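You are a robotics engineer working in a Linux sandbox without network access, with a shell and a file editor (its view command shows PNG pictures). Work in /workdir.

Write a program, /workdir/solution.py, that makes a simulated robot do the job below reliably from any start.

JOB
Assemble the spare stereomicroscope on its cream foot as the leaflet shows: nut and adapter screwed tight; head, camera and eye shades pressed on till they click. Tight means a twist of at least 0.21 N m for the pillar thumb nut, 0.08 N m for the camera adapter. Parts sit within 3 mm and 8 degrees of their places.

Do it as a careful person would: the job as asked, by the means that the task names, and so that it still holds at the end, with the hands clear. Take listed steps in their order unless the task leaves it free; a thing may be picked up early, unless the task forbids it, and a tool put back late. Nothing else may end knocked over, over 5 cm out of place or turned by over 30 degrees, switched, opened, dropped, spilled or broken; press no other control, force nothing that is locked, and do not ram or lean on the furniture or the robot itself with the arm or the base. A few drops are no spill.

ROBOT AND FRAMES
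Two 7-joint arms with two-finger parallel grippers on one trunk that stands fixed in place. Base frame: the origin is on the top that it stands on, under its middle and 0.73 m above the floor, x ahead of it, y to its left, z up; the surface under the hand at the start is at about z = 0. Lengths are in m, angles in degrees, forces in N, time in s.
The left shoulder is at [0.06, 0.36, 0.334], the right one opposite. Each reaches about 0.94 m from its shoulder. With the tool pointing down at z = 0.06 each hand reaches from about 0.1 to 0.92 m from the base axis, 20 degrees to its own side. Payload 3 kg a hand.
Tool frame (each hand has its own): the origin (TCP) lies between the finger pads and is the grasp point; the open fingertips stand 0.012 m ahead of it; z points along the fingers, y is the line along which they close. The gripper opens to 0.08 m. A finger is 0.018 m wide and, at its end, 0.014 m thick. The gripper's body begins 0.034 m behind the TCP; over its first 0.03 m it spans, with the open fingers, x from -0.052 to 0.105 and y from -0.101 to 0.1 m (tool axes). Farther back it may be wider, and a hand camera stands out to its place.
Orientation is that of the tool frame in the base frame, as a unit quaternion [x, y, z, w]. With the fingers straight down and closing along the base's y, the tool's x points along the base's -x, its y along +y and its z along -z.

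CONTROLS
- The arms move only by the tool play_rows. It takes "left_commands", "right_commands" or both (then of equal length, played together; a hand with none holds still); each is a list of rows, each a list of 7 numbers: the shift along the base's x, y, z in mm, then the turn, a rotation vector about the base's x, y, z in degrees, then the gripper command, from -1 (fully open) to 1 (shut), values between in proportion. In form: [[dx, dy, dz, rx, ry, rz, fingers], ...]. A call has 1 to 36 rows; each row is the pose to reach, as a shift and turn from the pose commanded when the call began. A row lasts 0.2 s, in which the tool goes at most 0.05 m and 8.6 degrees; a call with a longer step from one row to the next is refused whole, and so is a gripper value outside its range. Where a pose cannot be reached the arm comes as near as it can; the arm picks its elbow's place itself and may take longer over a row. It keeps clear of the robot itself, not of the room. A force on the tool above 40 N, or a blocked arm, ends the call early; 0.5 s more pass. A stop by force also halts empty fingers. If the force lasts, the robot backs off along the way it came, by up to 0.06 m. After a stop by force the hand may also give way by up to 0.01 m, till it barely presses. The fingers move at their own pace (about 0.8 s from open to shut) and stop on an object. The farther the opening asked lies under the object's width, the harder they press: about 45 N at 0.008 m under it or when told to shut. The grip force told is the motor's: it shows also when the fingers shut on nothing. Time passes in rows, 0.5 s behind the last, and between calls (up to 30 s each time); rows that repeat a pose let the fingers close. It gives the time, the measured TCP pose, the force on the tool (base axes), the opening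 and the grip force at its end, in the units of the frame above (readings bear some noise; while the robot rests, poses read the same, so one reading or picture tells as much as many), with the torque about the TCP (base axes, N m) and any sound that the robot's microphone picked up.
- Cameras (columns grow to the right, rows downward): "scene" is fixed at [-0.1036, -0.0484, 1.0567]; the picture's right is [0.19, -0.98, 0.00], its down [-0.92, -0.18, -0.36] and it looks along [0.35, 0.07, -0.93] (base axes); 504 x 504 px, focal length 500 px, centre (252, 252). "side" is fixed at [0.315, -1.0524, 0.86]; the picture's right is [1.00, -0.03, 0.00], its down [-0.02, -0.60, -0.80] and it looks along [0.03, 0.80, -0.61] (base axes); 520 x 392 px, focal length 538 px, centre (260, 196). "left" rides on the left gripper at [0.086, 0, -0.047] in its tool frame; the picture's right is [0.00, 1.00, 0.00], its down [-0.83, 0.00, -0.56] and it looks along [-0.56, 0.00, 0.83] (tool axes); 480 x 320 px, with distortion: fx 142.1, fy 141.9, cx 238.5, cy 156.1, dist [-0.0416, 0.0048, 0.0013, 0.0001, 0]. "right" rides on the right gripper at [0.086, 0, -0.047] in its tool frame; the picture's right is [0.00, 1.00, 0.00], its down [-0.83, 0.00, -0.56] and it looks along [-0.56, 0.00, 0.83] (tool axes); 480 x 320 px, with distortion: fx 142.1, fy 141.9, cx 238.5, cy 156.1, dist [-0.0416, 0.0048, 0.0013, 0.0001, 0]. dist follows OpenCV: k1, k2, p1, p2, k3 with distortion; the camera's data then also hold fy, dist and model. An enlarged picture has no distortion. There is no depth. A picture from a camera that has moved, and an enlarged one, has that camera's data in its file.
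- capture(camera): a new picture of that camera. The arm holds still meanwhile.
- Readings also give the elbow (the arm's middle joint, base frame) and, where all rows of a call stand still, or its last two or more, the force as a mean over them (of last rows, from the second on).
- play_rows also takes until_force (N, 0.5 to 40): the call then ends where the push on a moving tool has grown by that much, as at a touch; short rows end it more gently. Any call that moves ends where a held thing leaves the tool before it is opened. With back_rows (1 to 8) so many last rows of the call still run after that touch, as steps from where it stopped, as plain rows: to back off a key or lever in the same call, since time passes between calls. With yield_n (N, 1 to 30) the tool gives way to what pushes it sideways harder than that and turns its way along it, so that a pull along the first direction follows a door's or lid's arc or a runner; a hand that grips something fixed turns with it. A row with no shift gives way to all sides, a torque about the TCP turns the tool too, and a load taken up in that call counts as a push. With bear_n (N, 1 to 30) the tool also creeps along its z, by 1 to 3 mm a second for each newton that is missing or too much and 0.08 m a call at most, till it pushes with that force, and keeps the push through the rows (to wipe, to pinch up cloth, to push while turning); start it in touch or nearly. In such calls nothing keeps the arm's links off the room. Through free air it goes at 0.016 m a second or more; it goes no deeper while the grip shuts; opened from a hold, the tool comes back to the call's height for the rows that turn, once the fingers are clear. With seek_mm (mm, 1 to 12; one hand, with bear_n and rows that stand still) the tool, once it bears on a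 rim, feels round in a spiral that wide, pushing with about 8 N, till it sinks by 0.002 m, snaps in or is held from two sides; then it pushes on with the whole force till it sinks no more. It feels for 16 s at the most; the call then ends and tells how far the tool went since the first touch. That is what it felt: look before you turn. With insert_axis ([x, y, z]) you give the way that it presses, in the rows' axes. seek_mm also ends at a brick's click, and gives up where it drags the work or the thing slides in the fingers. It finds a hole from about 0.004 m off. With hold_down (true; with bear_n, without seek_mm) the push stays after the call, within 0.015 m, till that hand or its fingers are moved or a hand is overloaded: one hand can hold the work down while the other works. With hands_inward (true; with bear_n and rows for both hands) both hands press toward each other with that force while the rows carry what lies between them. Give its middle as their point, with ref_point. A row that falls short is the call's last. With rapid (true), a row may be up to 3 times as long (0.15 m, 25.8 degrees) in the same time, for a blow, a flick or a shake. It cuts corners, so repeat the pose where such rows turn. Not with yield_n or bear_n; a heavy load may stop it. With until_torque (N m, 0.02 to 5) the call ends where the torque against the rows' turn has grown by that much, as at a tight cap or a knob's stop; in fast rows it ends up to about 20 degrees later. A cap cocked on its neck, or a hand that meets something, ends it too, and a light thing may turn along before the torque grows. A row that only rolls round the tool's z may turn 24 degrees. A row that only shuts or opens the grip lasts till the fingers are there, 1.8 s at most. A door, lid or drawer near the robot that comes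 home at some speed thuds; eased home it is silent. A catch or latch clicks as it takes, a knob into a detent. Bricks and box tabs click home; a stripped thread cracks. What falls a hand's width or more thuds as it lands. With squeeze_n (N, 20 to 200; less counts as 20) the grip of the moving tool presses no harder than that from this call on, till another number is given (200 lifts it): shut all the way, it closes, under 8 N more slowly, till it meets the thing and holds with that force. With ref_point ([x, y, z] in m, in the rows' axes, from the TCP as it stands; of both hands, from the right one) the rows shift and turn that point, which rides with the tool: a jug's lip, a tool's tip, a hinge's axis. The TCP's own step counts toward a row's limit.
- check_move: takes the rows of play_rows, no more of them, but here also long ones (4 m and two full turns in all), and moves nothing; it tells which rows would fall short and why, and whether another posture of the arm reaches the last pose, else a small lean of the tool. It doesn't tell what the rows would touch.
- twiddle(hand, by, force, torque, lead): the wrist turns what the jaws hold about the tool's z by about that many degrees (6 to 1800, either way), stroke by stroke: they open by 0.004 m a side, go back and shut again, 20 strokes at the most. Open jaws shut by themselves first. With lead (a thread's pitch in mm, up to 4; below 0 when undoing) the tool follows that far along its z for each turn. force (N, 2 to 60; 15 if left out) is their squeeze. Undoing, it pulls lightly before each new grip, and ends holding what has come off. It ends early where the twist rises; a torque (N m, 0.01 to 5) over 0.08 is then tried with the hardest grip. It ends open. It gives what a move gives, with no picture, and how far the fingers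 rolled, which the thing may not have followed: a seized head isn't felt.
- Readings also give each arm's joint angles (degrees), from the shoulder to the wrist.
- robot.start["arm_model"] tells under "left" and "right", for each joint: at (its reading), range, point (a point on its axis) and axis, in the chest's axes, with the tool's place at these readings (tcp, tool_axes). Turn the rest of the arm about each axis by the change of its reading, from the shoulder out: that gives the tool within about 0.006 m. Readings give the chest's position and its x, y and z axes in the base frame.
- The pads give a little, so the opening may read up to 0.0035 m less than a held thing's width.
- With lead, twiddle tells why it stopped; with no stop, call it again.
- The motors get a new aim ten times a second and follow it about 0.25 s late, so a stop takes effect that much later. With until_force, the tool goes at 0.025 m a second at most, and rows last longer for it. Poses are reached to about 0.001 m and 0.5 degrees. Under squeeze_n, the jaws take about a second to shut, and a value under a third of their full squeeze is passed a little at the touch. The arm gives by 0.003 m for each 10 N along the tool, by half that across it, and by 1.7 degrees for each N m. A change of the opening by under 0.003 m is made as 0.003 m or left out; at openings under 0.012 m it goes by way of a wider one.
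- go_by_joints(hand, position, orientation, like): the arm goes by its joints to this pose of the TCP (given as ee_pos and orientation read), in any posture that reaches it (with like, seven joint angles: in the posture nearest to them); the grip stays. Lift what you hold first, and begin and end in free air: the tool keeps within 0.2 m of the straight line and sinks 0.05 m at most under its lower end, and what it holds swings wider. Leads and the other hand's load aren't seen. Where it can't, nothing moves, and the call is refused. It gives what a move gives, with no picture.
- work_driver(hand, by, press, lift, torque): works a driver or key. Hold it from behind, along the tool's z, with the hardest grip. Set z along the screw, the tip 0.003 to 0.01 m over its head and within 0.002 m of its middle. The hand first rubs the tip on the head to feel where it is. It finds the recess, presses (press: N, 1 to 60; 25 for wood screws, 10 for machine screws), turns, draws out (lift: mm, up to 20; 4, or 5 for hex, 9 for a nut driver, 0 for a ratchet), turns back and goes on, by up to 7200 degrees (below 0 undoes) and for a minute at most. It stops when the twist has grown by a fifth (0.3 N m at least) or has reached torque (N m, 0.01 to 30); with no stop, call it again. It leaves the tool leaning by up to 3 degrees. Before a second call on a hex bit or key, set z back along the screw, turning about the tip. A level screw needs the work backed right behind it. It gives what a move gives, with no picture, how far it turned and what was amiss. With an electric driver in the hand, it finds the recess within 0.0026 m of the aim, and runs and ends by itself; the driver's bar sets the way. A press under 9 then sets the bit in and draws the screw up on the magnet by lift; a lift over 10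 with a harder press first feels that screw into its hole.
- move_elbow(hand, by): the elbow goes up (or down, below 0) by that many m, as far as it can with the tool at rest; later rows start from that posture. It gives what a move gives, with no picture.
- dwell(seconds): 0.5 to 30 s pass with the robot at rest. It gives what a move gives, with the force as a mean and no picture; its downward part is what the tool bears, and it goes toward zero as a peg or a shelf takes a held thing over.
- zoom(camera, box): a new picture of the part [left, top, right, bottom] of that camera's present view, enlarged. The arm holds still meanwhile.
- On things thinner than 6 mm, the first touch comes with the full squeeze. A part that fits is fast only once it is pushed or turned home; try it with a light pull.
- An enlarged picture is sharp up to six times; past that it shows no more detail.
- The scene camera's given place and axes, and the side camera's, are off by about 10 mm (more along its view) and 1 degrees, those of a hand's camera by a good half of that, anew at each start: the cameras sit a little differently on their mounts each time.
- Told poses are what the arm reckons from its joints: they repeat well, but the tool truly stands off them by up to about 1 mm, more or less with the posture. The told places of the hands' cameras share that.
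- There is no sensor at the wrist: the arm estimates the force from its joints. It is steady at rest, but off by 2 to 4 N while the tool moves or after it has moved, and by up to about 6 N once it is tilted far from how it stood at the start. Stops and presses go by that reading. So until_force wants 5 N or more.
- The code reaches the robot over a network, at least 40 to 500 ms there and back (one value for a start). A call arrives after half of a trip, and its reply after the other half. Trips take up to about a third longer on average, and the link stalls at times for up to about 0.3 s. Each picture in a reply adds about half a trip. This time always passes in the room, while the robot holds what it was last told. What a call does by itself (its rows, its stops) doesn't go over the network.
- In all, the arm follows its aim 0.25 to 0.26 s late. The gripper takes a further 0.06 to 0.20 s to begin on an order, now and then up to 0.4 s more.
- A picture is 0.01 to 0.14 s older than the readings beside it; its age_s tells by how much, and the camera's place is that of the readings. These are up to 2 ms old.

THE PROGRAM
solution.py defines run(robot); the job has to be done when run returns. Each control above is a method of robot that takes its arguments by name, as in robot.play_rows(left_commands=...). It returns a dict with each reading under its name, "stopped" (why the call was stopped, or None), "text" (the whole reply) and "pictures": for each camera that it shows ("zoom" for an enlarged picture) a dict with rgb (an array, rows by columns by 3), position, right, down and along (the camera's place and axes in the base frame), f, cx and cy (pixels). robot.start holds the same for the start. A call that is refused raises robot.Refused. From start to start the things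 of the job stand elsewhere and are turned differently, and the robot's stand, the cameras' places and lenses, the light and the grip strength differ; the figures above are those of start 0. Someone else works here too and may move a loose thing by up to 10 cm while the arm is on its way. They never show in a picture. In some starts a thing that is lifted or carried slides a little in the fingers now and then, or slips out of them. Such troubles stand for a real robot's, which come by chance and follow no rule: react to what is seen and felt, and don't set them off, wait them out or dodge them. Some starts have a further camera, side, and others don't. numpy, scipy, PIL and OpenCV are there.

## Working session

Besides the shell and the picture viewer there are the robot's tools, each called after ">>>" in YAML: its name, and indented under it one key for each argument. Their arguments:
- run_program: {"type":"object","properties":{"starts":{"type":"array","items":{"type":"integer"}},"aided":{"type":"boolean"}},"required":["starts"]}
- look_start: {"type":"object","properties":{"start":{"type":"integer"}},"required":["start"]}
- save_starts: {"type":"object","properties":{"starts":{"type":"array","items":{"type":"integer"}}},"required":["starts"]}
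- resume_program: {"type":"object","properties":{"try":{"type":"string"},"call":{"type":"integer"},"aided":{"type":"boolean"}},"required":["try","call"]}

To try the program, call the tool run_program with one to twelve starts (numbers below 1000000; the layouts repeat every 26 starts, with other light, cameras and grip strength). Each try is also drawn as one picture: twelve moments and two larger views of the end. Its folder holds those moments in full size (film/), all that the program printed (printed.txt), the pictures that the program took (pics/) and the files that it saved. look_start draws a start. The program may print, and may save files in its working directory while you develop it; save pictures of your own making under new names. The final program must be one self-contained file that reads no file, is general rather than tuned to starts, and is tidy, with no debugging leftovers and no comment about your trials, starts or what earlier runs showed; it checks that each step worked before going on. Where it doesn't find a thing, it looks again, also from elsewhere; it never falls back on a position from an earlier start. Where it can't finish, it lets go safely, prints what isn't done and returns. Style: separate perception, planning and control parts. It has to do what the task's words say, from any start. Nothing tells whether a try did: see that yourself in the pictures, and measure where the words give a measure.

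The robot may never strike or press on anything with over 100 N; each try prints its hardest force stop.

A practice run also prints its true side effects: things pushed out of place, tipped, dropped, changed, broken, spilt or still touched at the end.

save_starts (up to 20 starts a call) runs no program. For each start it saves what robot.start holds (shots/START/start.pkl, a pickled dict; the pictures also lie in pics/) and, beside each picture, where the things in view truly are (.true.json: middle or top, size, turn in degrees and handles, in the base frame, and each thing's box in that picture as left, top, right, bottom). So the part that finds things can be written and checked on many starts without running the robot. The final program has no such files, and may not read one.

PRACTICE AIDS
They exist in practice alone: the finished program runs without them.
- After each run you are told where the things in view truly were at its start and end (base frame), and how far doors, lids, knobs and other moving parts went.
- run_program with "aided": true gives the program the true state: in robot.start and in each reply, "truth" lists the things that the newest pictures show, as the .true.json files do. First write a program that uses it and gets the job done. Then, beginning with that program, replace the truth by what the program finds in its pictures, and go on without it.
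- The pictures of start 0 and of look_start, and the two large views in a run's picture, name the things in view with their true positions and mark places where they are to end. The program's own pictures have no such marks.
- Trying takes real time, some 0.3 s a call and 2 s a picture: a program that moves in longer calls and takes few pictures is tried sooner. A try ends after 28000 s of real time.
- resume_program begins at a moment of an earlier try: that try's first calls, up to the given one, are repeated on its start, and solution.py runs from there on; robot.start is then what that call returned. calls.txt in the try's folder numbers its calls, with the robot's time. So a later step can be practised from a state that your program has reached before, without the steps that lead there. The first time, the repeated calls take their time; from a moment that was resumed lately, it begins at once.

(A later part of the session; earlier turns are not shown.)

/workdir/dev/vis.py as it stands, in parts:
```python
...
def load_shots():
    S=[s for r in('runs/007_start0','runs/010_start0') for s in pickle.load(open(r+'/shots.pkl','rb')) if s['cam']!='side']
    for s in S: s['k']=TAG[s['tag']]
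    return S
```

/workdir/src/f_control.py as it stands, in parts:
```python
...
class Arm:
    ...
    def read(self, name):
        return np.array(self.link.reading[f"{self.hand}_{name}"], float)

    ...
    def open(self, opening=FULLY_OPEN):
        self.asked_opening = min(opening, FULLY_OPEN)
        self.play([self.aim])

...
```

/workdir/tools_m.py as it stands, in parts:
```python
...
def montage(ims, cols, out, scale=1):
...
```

```bash
cd /workdir && cat dev/base1.py dev/shapes0.py dev/vis.py dev/lib.py dev/exp_collect.py dev/t.py dev/mock.py tools_m.py
```

```text
import pickle,time
np.set_printoptions(suppress=True,linewidth=200,precision=2)
MOUNT=np.eye(4); _a=np.radians(34.05); MOUNT[:3,:3]=np.array([[0,1,0],[-np.cos(_a),0,-np.sin(_a)],[-np.sin(_a),0,np.cos(_a)]]).T; MOUNT[:3,3]=(.086,0,-.047)
def campose(p):
    T=np.eye(4); T[:3,:3]=np.array([p['right'],p['down'],p['along']]).T; T[:3,3]=p['position']; return T
def room(mat_y,mat_back,leaf):
    b=robot_stand()
    b+=[box((-1,mat_y+.41+.19,0),(1.5,2,2)),box((mat_back+.24,-2,0),(2,2,2))]
    b+=[box((0,-.22,-.2),(.3,.22,0.003),leaf@turn(y=-55))]
    return b
class Bot:
    def __init__(s,robot,room):
        s.r=robot; s.link=Link(robot); s.arm={h:Arm(s.link,h) for h in HANDS}; s.shots=[]; s.room=room; s.things={}
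        s.load={h:np.zeros((0,4)) for h in HANDS}
        for i,t in enumerate(robot.start.get('truth',[])):
            c=t['centre']; z=t['size']; n=t['name']+('2' if t['name'] in s.things else '')
            F=shift(c[0],c[1])@turn(z=t['yaw']); t['F']=F; t['blocks']=[box((-z[0]/2,-z[1]/2,0),(z[0]/2,z[1]/2,t['foot_top_z'][1]),F)]
            if n=='microscope foot': t['blocks']=[box((-.072,-.087,0),(.072,.087,.03),F),box((-.02,.04,0),(.02,.085,.152),F)]
            s.things[n]=t
    @property
    def last(s): return s.link.reading
    def pose(s,h): return s.arm[h].pose
    def planner(s,h,skip=(),parked=False):
        o=s.arm[HANDS[1-HANDS.index(h)]]; fr=o.kinematics.frames(PARKED if parked else o.posture); hb=hand_balls(.08)[::3]
        balls=list(zip(link_centres(fr,o.kinematics.side),LINK_RADII))+list(zip(carried(fr[-1],hb),hb[:,3]))
        return Planner(s.arm[h].kinematics,s.room+[b for n,t in s.things.items() if n not in skip for b in t['blocks']]+[post(c[0],c[1],r,c[2]-r,c[2]+r) for c,r in balls])
    def balls(s,h): return np.vstack([hand_balls(s.arm[h].opening),s.load[h]])
    def park(s,h):
        A=s.arm[h]
        if np.abs(A.posture-PARKED).max()<12: return
        path=s.planner(h).route(A.posture,PARKED,s.balls(h))
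        if path is None: raise Trouble('no route to park')
        A.follow(path)
        if np.abs(A.posture-PARKED).max()>8:
            q=A.posture; s.link.call('move_elbow',hand=h,by=.2); print('elbow',q,A.posture)
    def goto(s,paths,hands=HANDS,skip=(),opening=.08,margin=.005):
        opts=[]
        for h in hands:
            P=s.planner(h,skip,True)
            for path in paths:
                fp=fine_path(path); c=P.hand_clearance(fp,hand_balls(opening)).min()
                if c<margin: continue
                for q in P.natural_postures(path[0]):
                    qs=P.foresee(q,fp)
                    if qs is not None:
                        cost=P.strain(qs)+5*shortfall(c,.02)+np.abs(q-s.arm[h].posture).max()/360
                        if cost<np.inf: opts.append((cost,h,q,path,fp))
        for cost,h,q,path,fp in sorted(opts,key=lambda o:o[0])[:5]:
            s.park(HANDS[1-HANDS.index(h)])
            r=s.planner(h,skip).route(s.arm[h].posture,q,s.balls(h))
            if r:
                A=s.arm[h]; A.follow(r)
                if np.abs(A.posture-q).max()>10:
                    q0=A.posture; s.link.call('move_elbow',hand=h,by=.2); print('elbow',q0.round(),A.posture.round(),q.round(),(A.pose-A.aim)[:3,3]*1000)
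                return h,path
    def shot(s,cam,tag,P,half):
        p=s.r.start['pictures'][cam]; C=s.pose(cam)@MOUNT if cam in HANDS else campose(p)
        x,y,z=transform(inverse(C),P); x/=z; y/=z
        if cam in HANDS: k=1-.0416*(x*x+y*y)+.0048*(x*x+y*y)**2; x*=k; y*=k
        u,v=p['cx']+p['f']*x,p['cy']+p['f']*y; H,W=p['rgb'].shape[:2]
        hh=min(half*p['f']/z*np.sqrt(1+x*x+y*y),H/2); hw=hh*W/H
        u=np.clip(u,hw,W-hw); v=np.clip(v,hh,H-hh)
        pic=s.r.zoom(camera=cam,box=[int(u-hw),int(v-hh),int(u+hw),int(v+hh)])['pictures']['zoom']
        pic=dict(pic,tag=tag,cam=cam,state={k:v for k,v in s.last.items() if k not in('pictures','text','truth')})
        s.shots.append(pic); return pic
    def save(s): pickle.dump(s.shots,open('shots.pkl','wb'))
def looking(P,dist,az,slant,off=0):
    """tool pose whose camera sees P from dist, slant degrees from the vertical; off: degrees below the picture's middle"""
    T=turn(z=az)@turn(y=-(slant-34-off))@FINGERS_DOWN
    C=T@MOUNT; ray=(turn(z=az)@turn(y=-slant))[:3,:3]@[0,0,-1]
    T[:3,3]=np.array(P)-dist*ray-C[:3,3]; return T
SH={}
SH['foot']=[rod('cream',10,0,14,1.5,core=(62,77)), rod('cream',8,14,18,1,core=(58,52),at=mm(y=-23)), rod('cream',4,14,66,1,core=(14,11),at=mm(y=62)),
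  rod('metal',1,66,138,core=(10,7),at=mm(y=62)), rod('metal',5,138,152,at=mm(y=62)), rod('metal',2.5,18,30,at=mm(46,-24)), rod('metal',2.5,18,30,at=mm(-46,-24)), tube('cream',28.5,28.6,17.9,18,at=mm(y=-24))]
SH['disc']=[rod('white',27.5,0,10,.6)]
SH['wheel']=[rod('blue',18.3,0,19.5,1.5), rod('metal',9,19.5,20)]
SH['nut']=[rod('black',15.2,0,19,1.2)]
SH['camera']=[rod('black',17,0,8), rod('red',21,8,34,2.5), rod('black',12,34,34.2)]
SH['shade']=[Solid('green',(12,0),(14.5,0),(14.5,10),(16.5,14),(16.5,16),(14,16),(12,10))]
SH['zring']=[tube('black',21,27.2,0,20)]
SH['light']=[tube('black',19,24,0,16), Solid('black',(19,16),(29,16),(29,36),(20.5,36),(19,34.5)), tube('yellow',28,29.2,21,26)]
SH['eyepiece']=[rod('metal',9.5,0,20), rod('black',13.8,20,42), rod('black',11.7,42,50,1), rod('white',14,21.5,23.5), rod('glass',9,50,50.1)]
SH['objective']=[rod('black',18,0,45), rod('cream',25.5,45,53), rod('metal',20,53,88,1.5), rod('glass',14,88,88.1)]
SH['collar']=[Solid('black',(.2,0),(6,0),(6,24),(1.8,24),(.2,22.5),core=(12.3,9.3))]
SH['clip']=[rod('metal',8.5,0,18,1), rod('metal',.1,5,6,core=(14,3.5),at=mm(x=22))]
SH['adapter']=[rod('metal',14.5,0,31,1), rod('black',11,31,41,1)]
SH['arm']=[tube('cream',24.5,28.5,24,38,at=mm(y=-37)), rod('cream',2,20,40,core=(10,19),at=mm(y=11)), tube('cream',.3,8,0,48,core=(11.5,8.5),at=mm(y=48)),
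  rod('metal',3,-38,38,at=mm(y=48,z=26)@turn(y=90))]
SH['head']=[rod('cream',24,0,16), rod('cream',8,16,42,1,core=(37,20)), rod('metal',10,42,56,1,at=mm(y=10)), rod('glass',6,56,56.1,at=mm(y=10)),
  tube('black',10.3,13.5,0,28,at=mm(31,-12,40)@turn(x=25)), tube('black',10.3,13.5,0,28,at=mm(-31,-12,40)@turn(x=25))]
exec(open('/workdir/dev/lib.py').read())
for f in ('src/b_solids.py','src/c_vision.py','dev/shapes0.py'): exec(open(f).read())
TAG={'microscope foot':'foot','stage disc':'disc','stage clip2':'clip','stop collar':'collar','focus arm':'arm','blue focus wheel':'wheel','pillar thumb nut':'nut','zoom objective':'objective','yellow-banded light ring':'light','ribbed zoom ring':'zring','eyepiece2':'eyepiece','binocular head':'head','camera adapter':'adapter','camera':'camera','shade':'shade'}
P0={'foot':(371,78,-73),'disc':(323,276,0),'clip':(402,358,-118),'collar':(403,270,-174),'arm':(448,479,-96),'wheel':(335,396,0),'nut':(227,194,0),'objective':(211,-288,0),'light':(198,-97,0),'zring':(323,-235,0),'eyepiece':(431,-185,0),'head':(295,-129,-80),'adapter':(120,-105,119),'camera':(405,-372,0),'shade':(435,-125,0)}
POSE={k:mm(x,y)@turn(z=a) for k,(x,y,a) in P0.items()}
POSE['clip']=POSE['clip']@mm(x=-13.5)
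POSE['adapter']=POSE['adapter']@mm(z=14.5)@turn(y=90)@mm(z=-20.5)
def draw(view,solids,pose,scale=1,spacing=4,col=(255,255,0),gain=1.5):
    im=cv2.resize(np.clip(255*(view.rgb/255*gain)**.75,0,255).astype('u1'),None,fx=scale,fy=scale,interpolation=cv2.INTER_CUBIC)
    if solids:
        p,px,n=view.outline(solids,pose,spacing)
        for u,v in (px*scale).astype(int): im[v:v+1+(scale>1.2),u:u+1+(scale>1.2)]=col
    return im
def load_shots():
    S=[s for r in('runs/007_start0','runs/010_start0') for s in pickle.load(open(r+'/shots.pkl','rb')) if s['cam']!='side']
    for s in S: s['k']=TAG[s['tag']]
    return S
import sys,os,glob; sys.path.insert(0,'/workdir'); os.chdir('/workdir')
from tools_m import montage, Image
for f in ('src/a_geometry.py','src/d_kinematics.py','src/e_planning.py','src/f_control.py','dev/base1.py'): exec(open(f).read())
def proj(p,P):
    c=transform(inverse(campose(p)),P); return np.stack([p['cx']+p['f']*c[...,0]/c[...,2],p['cy']+p['f']*c[...,1]/c[...,2]],-1),c[...,2]
def run(robot):
    b=Bot(robot,room(.04,.485,shift(.51,.03))); T0=time.time()
    b.things['camera']=dict(centre=[.405,-.372,.015],size=[.045,.045,.03],blocks=[post(.405,-.372,.025,0,.035)])
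    b.things['shade']=dict(centre=[.435,-.125,.008],size=[.03,.03,.016],blocks=[post(.435,-.125,.02,0,.02)])
    try:
        for h in HANDS: b.park(h)
        for n,hand in [('microscope foot','left'),('stage disc','left'),('stage clip2','left'),('stop collar','left'),('focus arm','left'),('blue focus wheel','left'),('pillar thumb nut','left'),('zoom objective','left'),
                  ('microscope foot','right'),('yellow-banded light ring','right'),('ribbed zoom ring','right'),('eyepiece2','right'),('binocular head','right'),('camera adapter','right'),('camera','right'),('shade','right')]:
            t=b.things[n]; P=np.array(t['centre']); half=np.linalg.norm(t['size'])/2+.006; k=0
            if 'foot' in n: P[2]=.05
            for az,slant,off in [(-120,25,-9),(-60,55,20),(0,25,-9),(60,55,20),(120,25,-9),(180,55,20)]:
                for dist in ((.3,.35) if 'foot' in n else (.17,.22,.28)):
                    r=b.goto([[looking(P,dist,az+d,slant,off)] for d in (0,-15,15)],hands=[hand] if 'foot' in n else HANDS,margin=.02)
                    if r: b.shot(r[0],n,P,half); k+=1; break
            print(n,k,round(time.time()-T0))
    finally:
        b.save()
exec(open('/workdir/dev/vis.py').read())
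S=load_shots(); obs={h:[] for h in HANDS}
for s in S:
    if s['k'] in('disc','wheel','zring','nut','eyepiece'):
        v=View(s,camera_pose(s)); t=time.time()
        f=search(v,SH[s['k']],[POSE[s['k']]],.012); f2=refine([v],SH[s['k']],f.pose,(10,10,.1,.01,.01,.01))
        c=transform(f2.pose,(0,0,SH[s['k']][0].top)); obs[s['cam']].append((v,v.project(c),transform(POSE[s['k']],(0,0,SH[s['k']][0].top))))
        #print(s['k'],s['cam'],round(f.support,2),round(f2.support,2),(f2.pose-POSE[s['k']])[:3,3]*1000,round(time.time()-t,2))
COR={}
for h in HANDS:
    def res(x):
        out=[]
        for v,px,P in obs[h]:
            c=transform(inverse(nudged(v.pose,x)),P); out+=list((v.centre+v.focal*c[:2]/c[2]-px)*c[2]/v.focal*1000)
        return out
    r=least_squares(res,np.zeros(6),loss='soft_l1',x_scale=.01); print(h,len(obs[h]),r.x[:3]*1000,np.degrees(r.x[3:]),np.abs(r.fun).mean(),np.abs(r.fun).max()); COR[h]=nudged(np.eye(4),r.x)
pickle.dump(COR,open('dev/cor0.pkl','wb'))
ims=[draw(View(s,camera_pose(s)@COR[s['cam']]),SH['foot'],POSE['foot'],1.5) for s in S if s['k']=='foot'][1:5]
montage(ims,2,'m.png')
import pickle,json,glob,sys,runpy,numpy as np,os
from scipy.spatial.transform import Rotation
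G=runpy.run_path('/workdir/solution.py')
class Mock:
    class Refused(Exception): pass
    def __init__(s,i):
        s.start=pickle.load(open(f'/workdir/shots/{i}/start.pkl','rb')); seen={}
        for f in glob.glob(f'/workdir/shots/{i}/pics/*.true.json'):
            for t in json.load(open(f))['things']: seen[(t['name'],tuple(t['centre']))]=t
        order=[(t['name'],tuple(t['centre'])) for t in json.load(open(f'/workdir/shots/{i}/pics/000_scene.true.json'))['things']]
        s.start['truth']=[seen.pop(k) for k in order]+list(seen.values()); s.s=dict(s.start); s.k={h:G['Kinematics'](h,s.start) for h in('left','right')}; s.n=0
    def setq(s,h,q):
        T=s.k[h].tool(np.array(q)); s.s=dict(s.s); s.s[h+'_joint angles']=list(q); s.s[h+'_ee_pos']=list(T[:3,3]); s.s[h+'_orientation']=list(Rotation.from_matrix(T[:3,:3]).as_quat()); return s.s
    def go_by_joints(s,hand,position,orientation,like): s.n+=1; return s.setq(hand,like)
    def play_rows(s,left_commands=None,right_commands=None,**kw):
        for h,rows in(('left',left_commands),('right',right_commands)):
            if rows:
                q=np.array(s.s[h+'_joint angles'])[None]; T0=s.k[h].tool(q[0])
                for r in rows:
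                    T=G['turn'](*r[3:6])@T0; T[:3,3]=T0[:3,3]+np.array(r[:3])/1000; q,_=s.k[h].track(q,T)
                s.setq(h,q[0]); s.s[h+'_width']=.04*(1-rows[-1][6])
        return s.s
    def move_elbow(s,hand,by):
        q=np.array(s.s[hand+'_joint angles']); n=G['Planner'].natural_postures(type('o',(),{'kinematics':s.k[hand]}),s.k[hand].tool(q))
        return s.setq(hand,min(n,key=lambda p:abs(p[6]-q[6]))) if n else s.s
    def zoom(s,camera,box): return dict(s.s,pictures={'zoom':s.start['pictures'][camera]})
    def capture(s,camera): return dict(s.s,pictures={camera:s.start['pictures'][camera]})
    def __getattr__(s,n): return lambda **kw: s.s
os.makedirs('/tmp/mock',exist_ok=True); os.chdir('/tmp/mock')
m=Mock(int(sys.argv[1])); G['run'](m); print('joint moves',m.n)
import sys, pickle, numpy as np
from PIL import Image
def montage(ims, cols, out, scale=1):
    ims=[Image.fromarray(i) if isinstance(i,np.ndarray) else i for i in ims]
    if scale!=1: ims=[i.resize((int(i.width*scale),int(i.height*scale)),Image.LANCZOS) for i in ims]
    w=max(i.width for i in ims);h=max(i.height for i in ims)
    rows=(len(ims)+cols-1)//cols
    M=Image.new('RGB',(w*cols,h*rows))
    for k,i in enumerate(ims): M.paste(i,((k%cols)*w,(k//cols)*h))
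    M.save(out)
```

View /workdir/start0/pics/000_side.png

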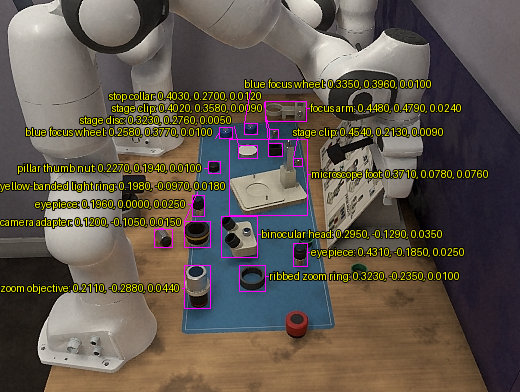

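```bash
cd /workdir && ls runs runs/002_start0/pics && cat > dev/t.py <<'E'
exec(open('/workdir/dev/vis.py').read())
S=load_shots()
from collections import Counter
print(Counter((s['k'],s['cam']) for s in S))
print([ (k,type(v)) for k,v in S[0].items()])
ims=[s['rgb'] for s in S if s['k']=='foot']
montage(ims[:12],3,'m.png')
E
python dev/t.py
```

```text
runs:
002_start0
003_start0
004_start2
005_start2
006_start0
007_start0
008_start0
009_start0
010_start0

runs/002_start0/pics:
000_left.json
000_left.png
000_right.json
000_right.png
000_scene.json
000_scene.png
000_side.json
000_side.png
002_scene.json
002_scene.png
003_zoom.json
003_zoom.png
004_zoom.json
004_zoom.png
005_zoom.json
005_zoom.png
006_zoom.json
006_zoom.png
007_zoom.json
007_zoom.png
Counter({('foot', 'left'): 11, ('arm', 'left'): 11, ('clip', 'left'): 9, ('collar', 'left'): 7, ('wheel', 'left'): 7, ('disc', 'left'): 6, ('disc', 'right'): 5, ('collar', 'right'): 5, ('nut', 'right'): 5, ('foot', 'right'): 5, ('zring', 'left'): 5, ('head', 'left'): 5, ('wheel', 'right'): 4, ('objective', 'left'): 4, ('light', 'left'): 4, ('camera', 'right'): 4, ('nut', 'left'): 3, ('clip', 'right'): 3, ('eyepiece', 'left'): 3, ('eyepiece', 'right'): 3, ('adapter', 'left'): 3, ('shade', 'right'): 3, ('camera', 'left'): 2, ('shade', 'left'): 2})
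[('position', <class 'numpy.ndarray'>), ('right', <class 'numpy.ndarray'>), ('down', <class 'numpy.ndarray'>), ('along', <class 'numpy.ndarray'>), ('f', <class 'float'>), ('cx', <class 'float'>), ('cy', <class 'float'>), ('age_s', <class 'float'>), ('rgb', <class 'numpy.ndarray'>), ('tag', <class 'str'>), ('cam', <class 'str'>), ('state', <class 'dict'>), ('k', <class 'str'>)]
```

View /workdir/m.png

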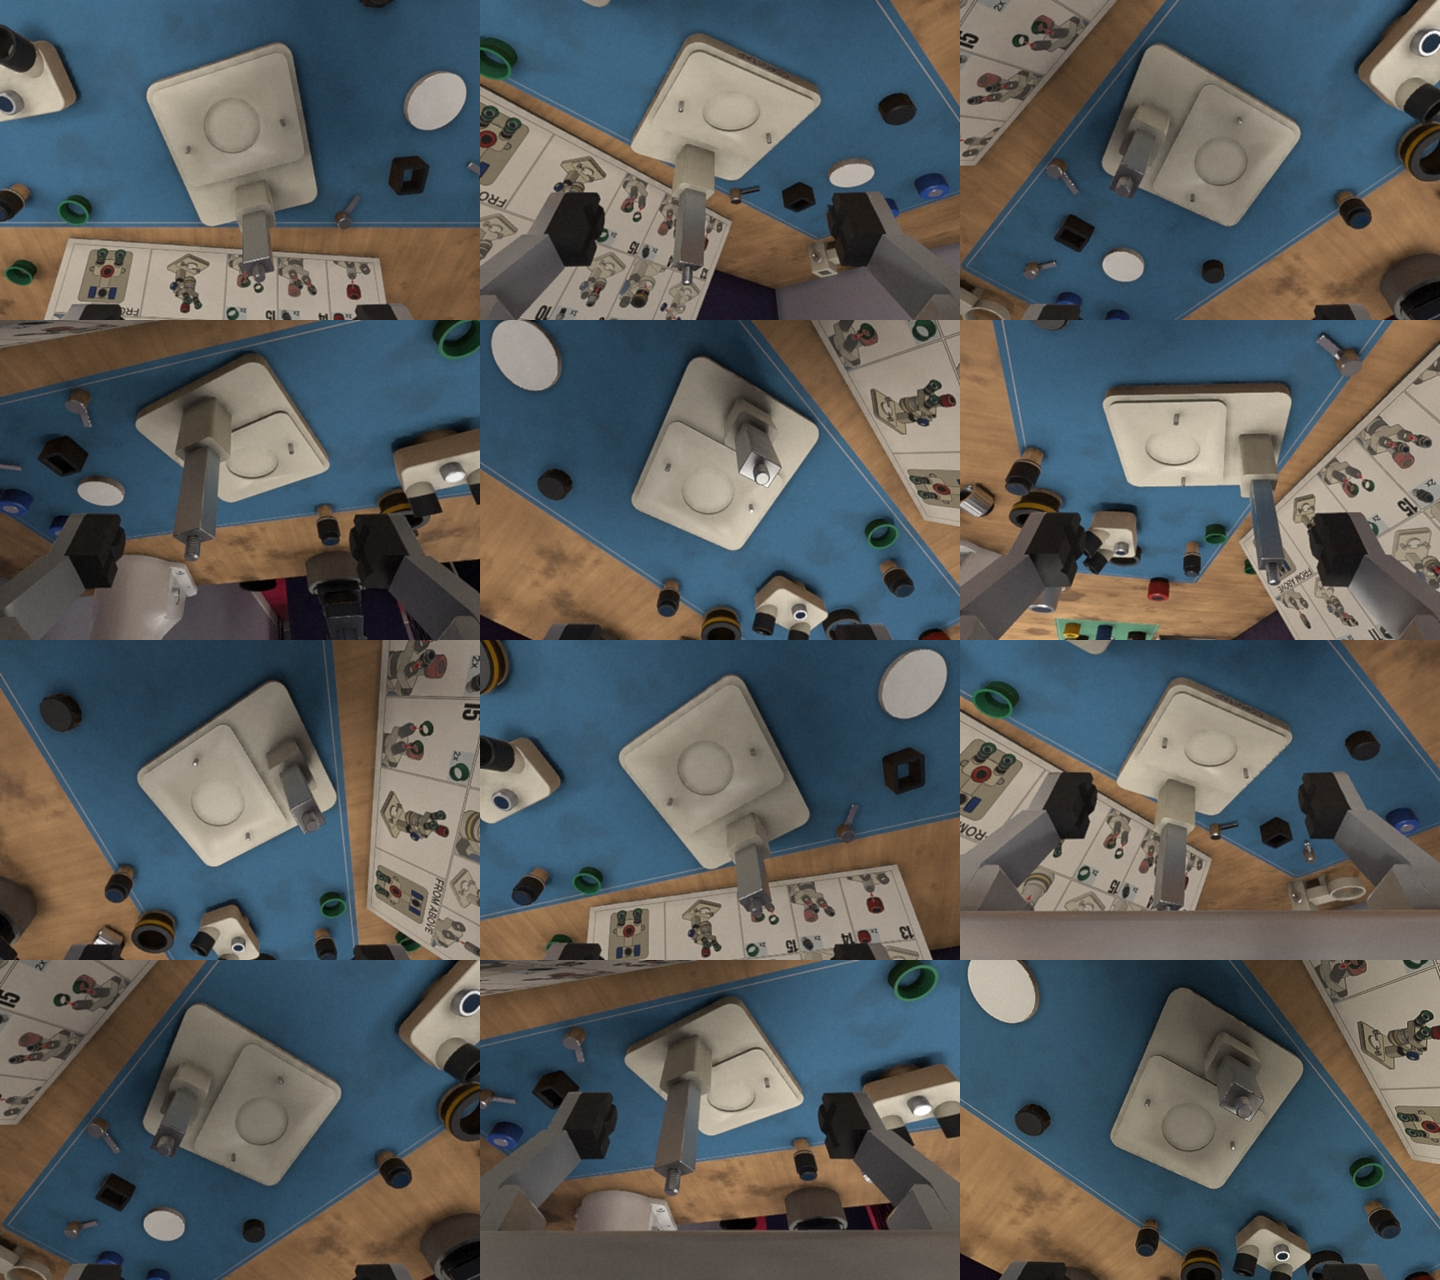

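```bash
cd /workdir && python -c "
from tools_m import *
ims=[Image.open(f'runs/002_start0/pics/00{i}_zoom.png') for i in (4,5,6,7)]
print([i.size for i in ims])
montage(ims,2,'m.png',1.5)"
```

```text
[(504, 504), (504, 504), (504, 504), (504, 504)]
```

View /workdir/m.png

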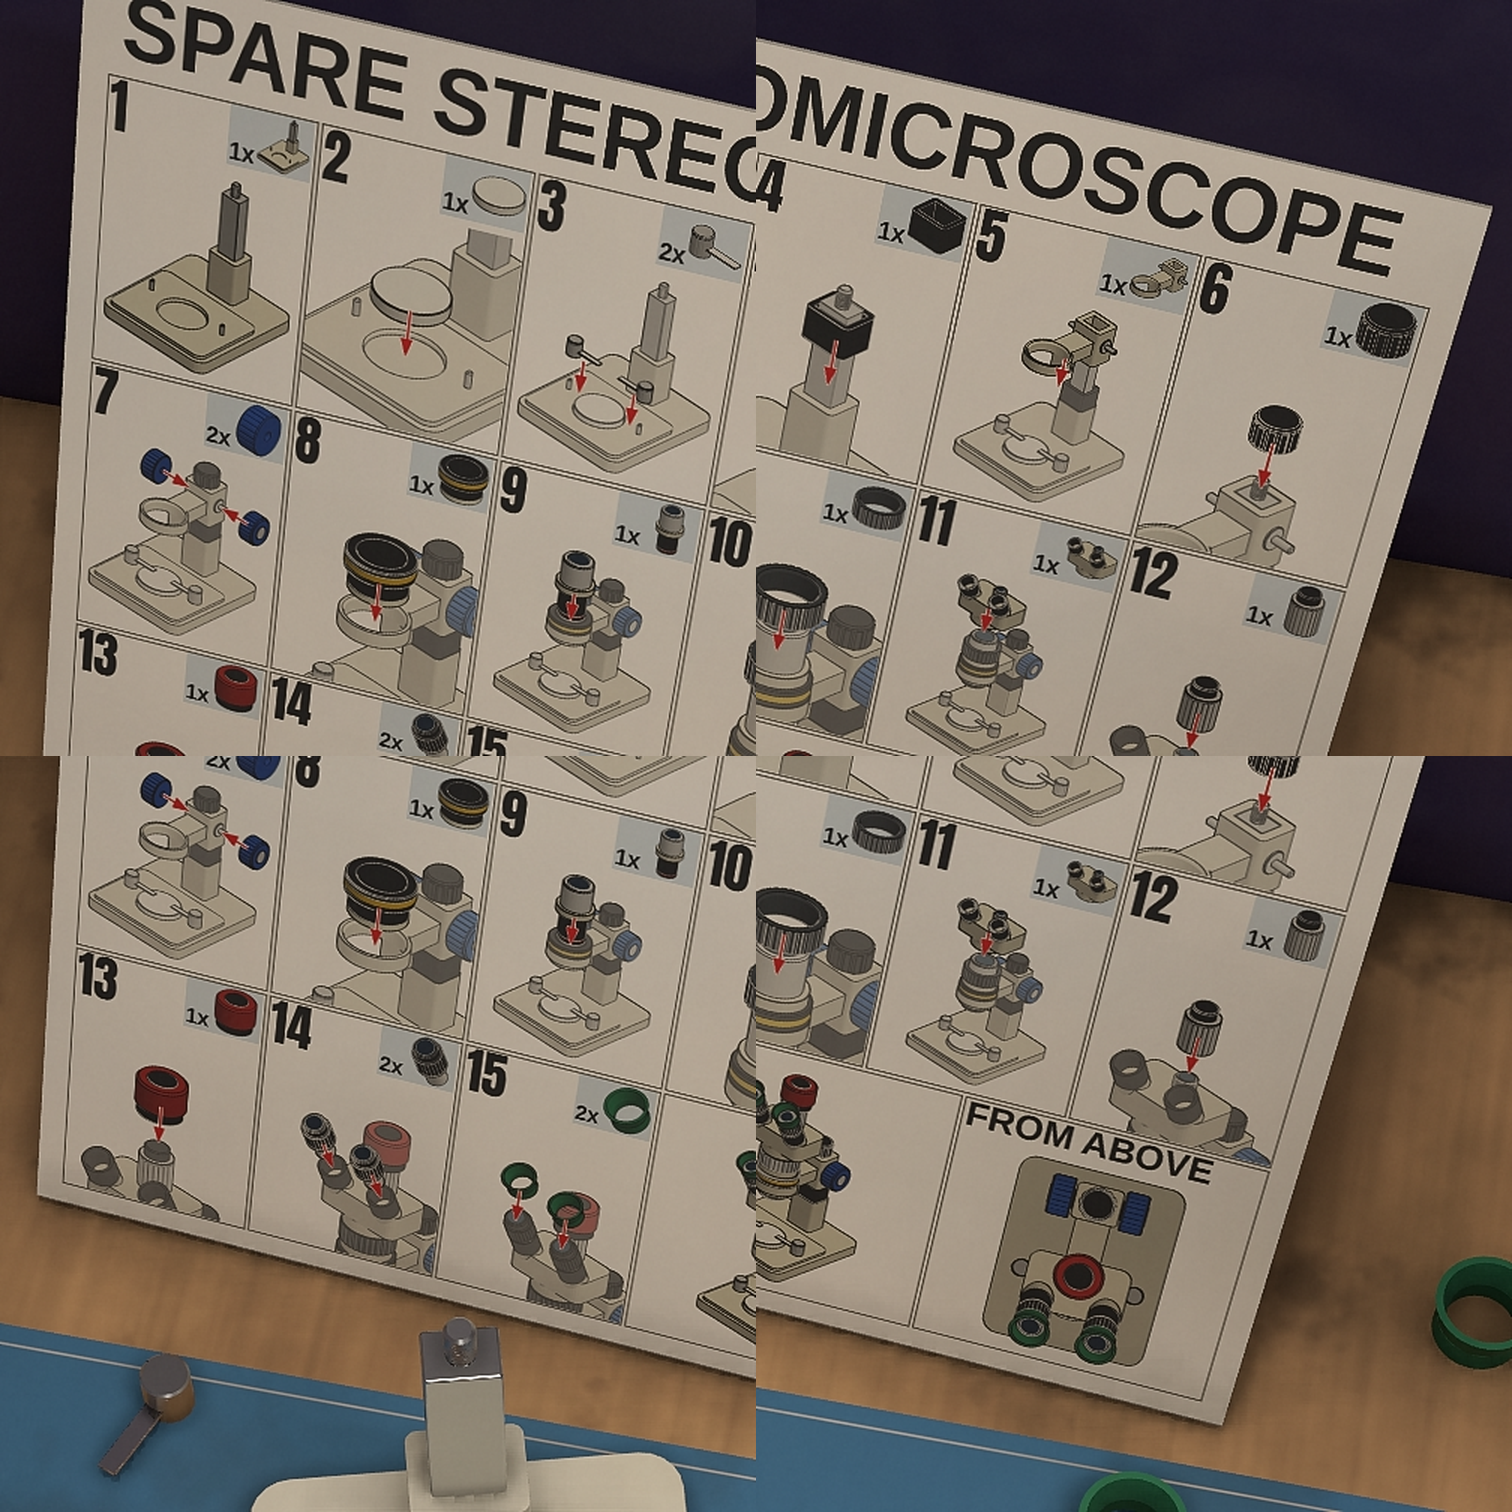

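```bash
cd /workdir && cat > dev/t.py <<'E'
exec(open('/workdir/dev/vis.py').read())
S=load_shots()
def g(a): return np.clip(255*(a/255*1.4)**.7,0,255).astype('u1')
ims=[]
for k,n in (('arm',6),('head',5),('clip',3),('collar',2)):
    ims+=[g(s['rgb']) for s in S if s['k']==k][:n]
montage(ims,4,'m.png',.9)
ims=[]
for k,n in (('objective',3),('light',3),('zring',2),('eyepiece',3),('adapter',3),('camera',2),('shade',2),('wheel',2)):
    ims+=[g(s['rgb'])[:,60:420] for s in S if s['k']==k][:n]
montage(ims,5,'m2.png',.95)
E
python dev/t.py
```

```text
(no output)
```

View /workdir/m.png

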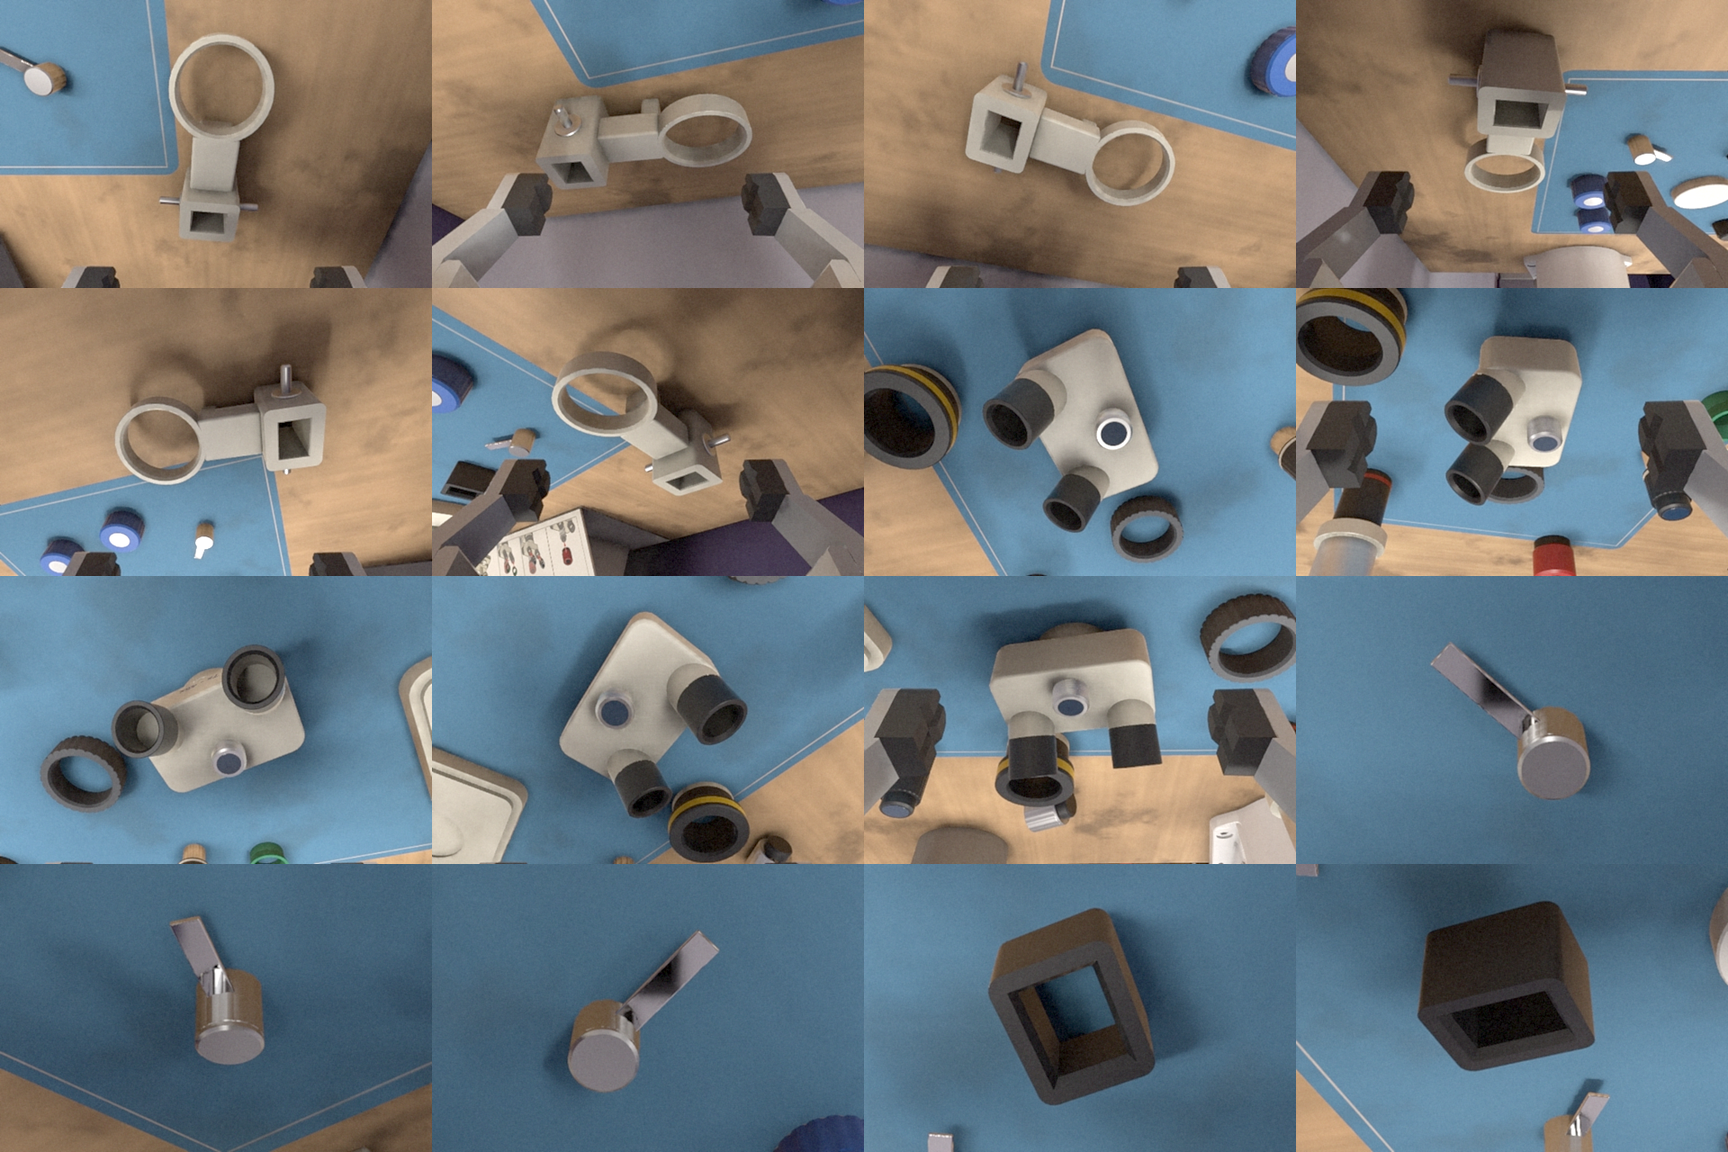

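View /workdir/m2.png

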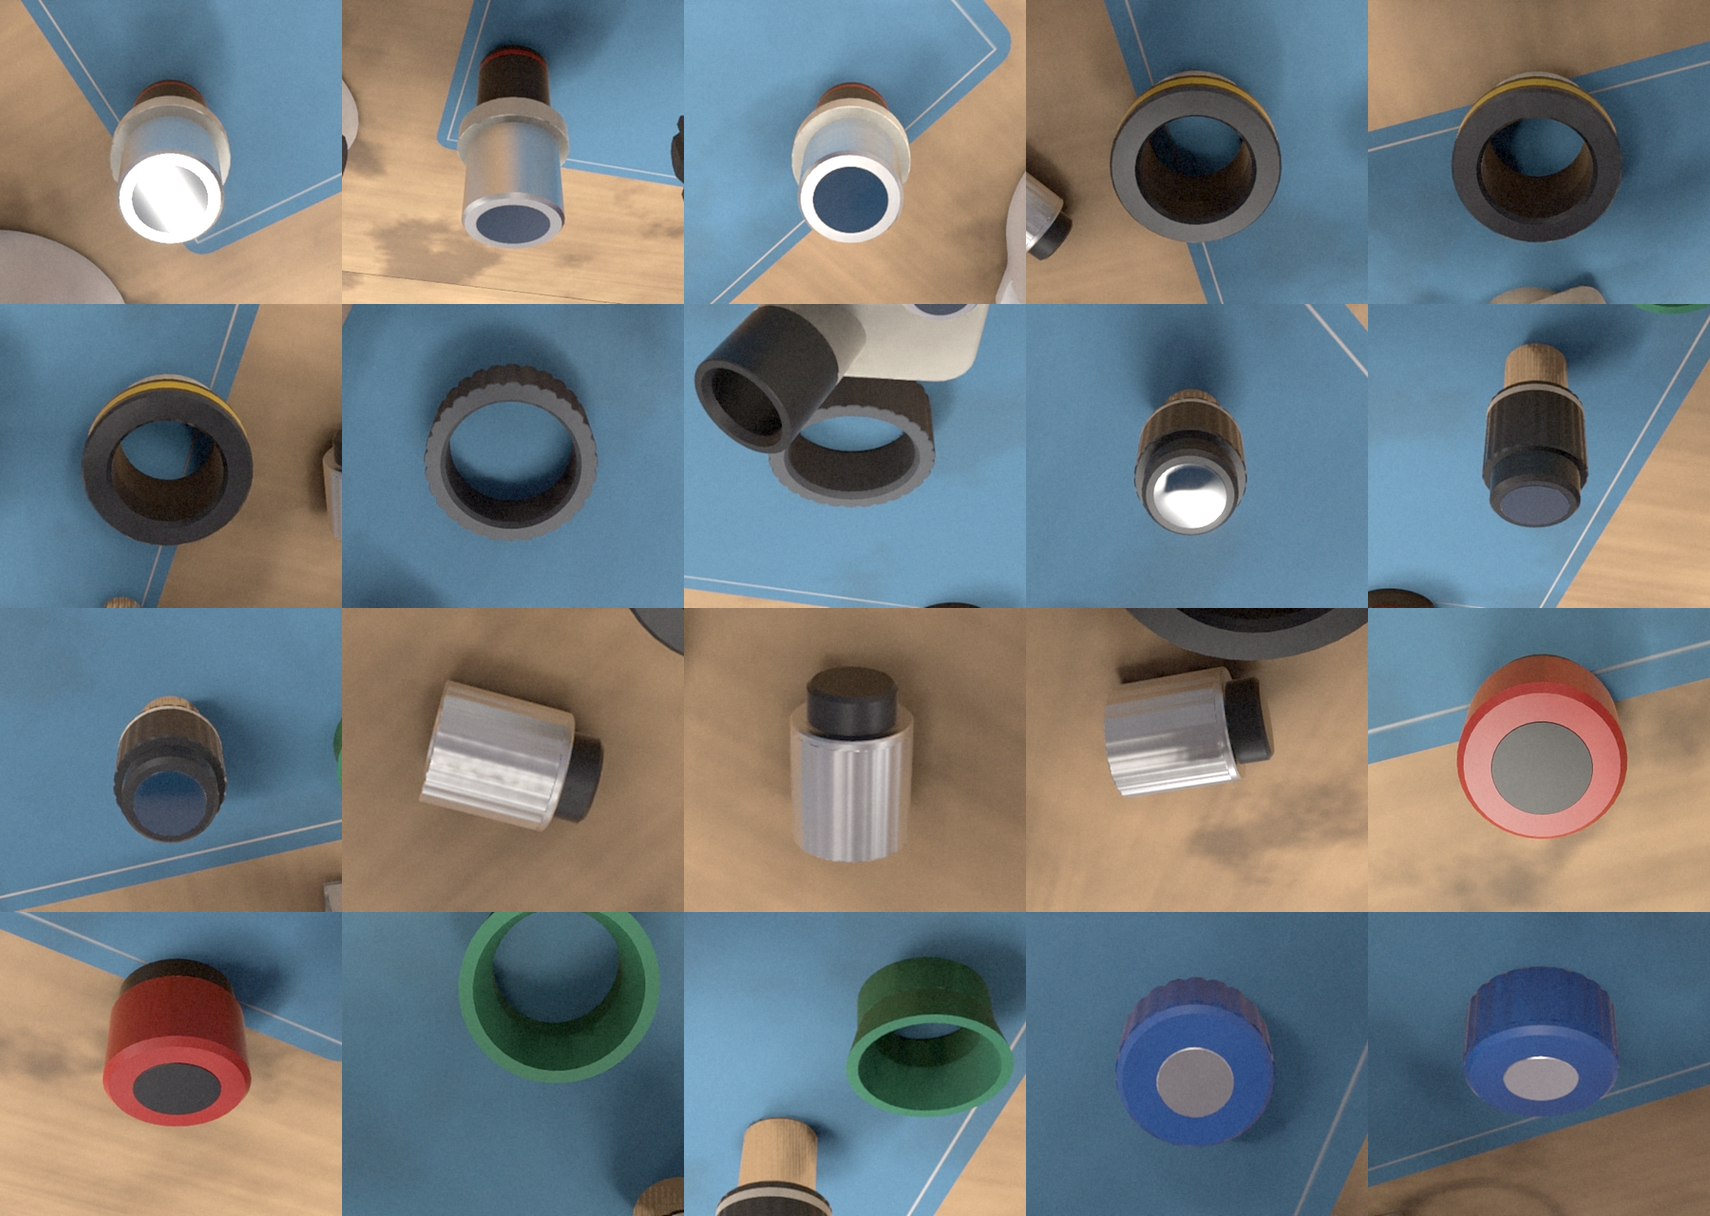

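```bash
cd /workdir && cat > dev/t.py <<'E'
exec(open('/workdir/dev/vis.py').read())
S=pickle.load(open('runs/004_start2/shots.pkl','rb'))
def g(a): return np.clip(255*(a/255*1.3)**.7,0,255).astype('u1')
print([(s['tag'],s['cam']) for s in S])
montage([g(s['rgb']) for s in S][:12],4,'m.png',.85)
E
python dev/t.py
```

```text
[('binocular head', 'side'), ('focus arm', 'side'), ('microscope foot', 'side'), ('pillar', 'side'), ('disc', 'side'), ('disc', 'side'), ('collar', 'side'), ('collar', 'side'), ('wheel', 'side'), ('wheel', 'side'), ('nut', 'side'), ('nut', 'side'), ('light', 'side'), ('light', 'side'), ('objective', 'side'), ('objective', 'side'), ('eyepiece', 'side'), ('eyepiece', 'side')]
```

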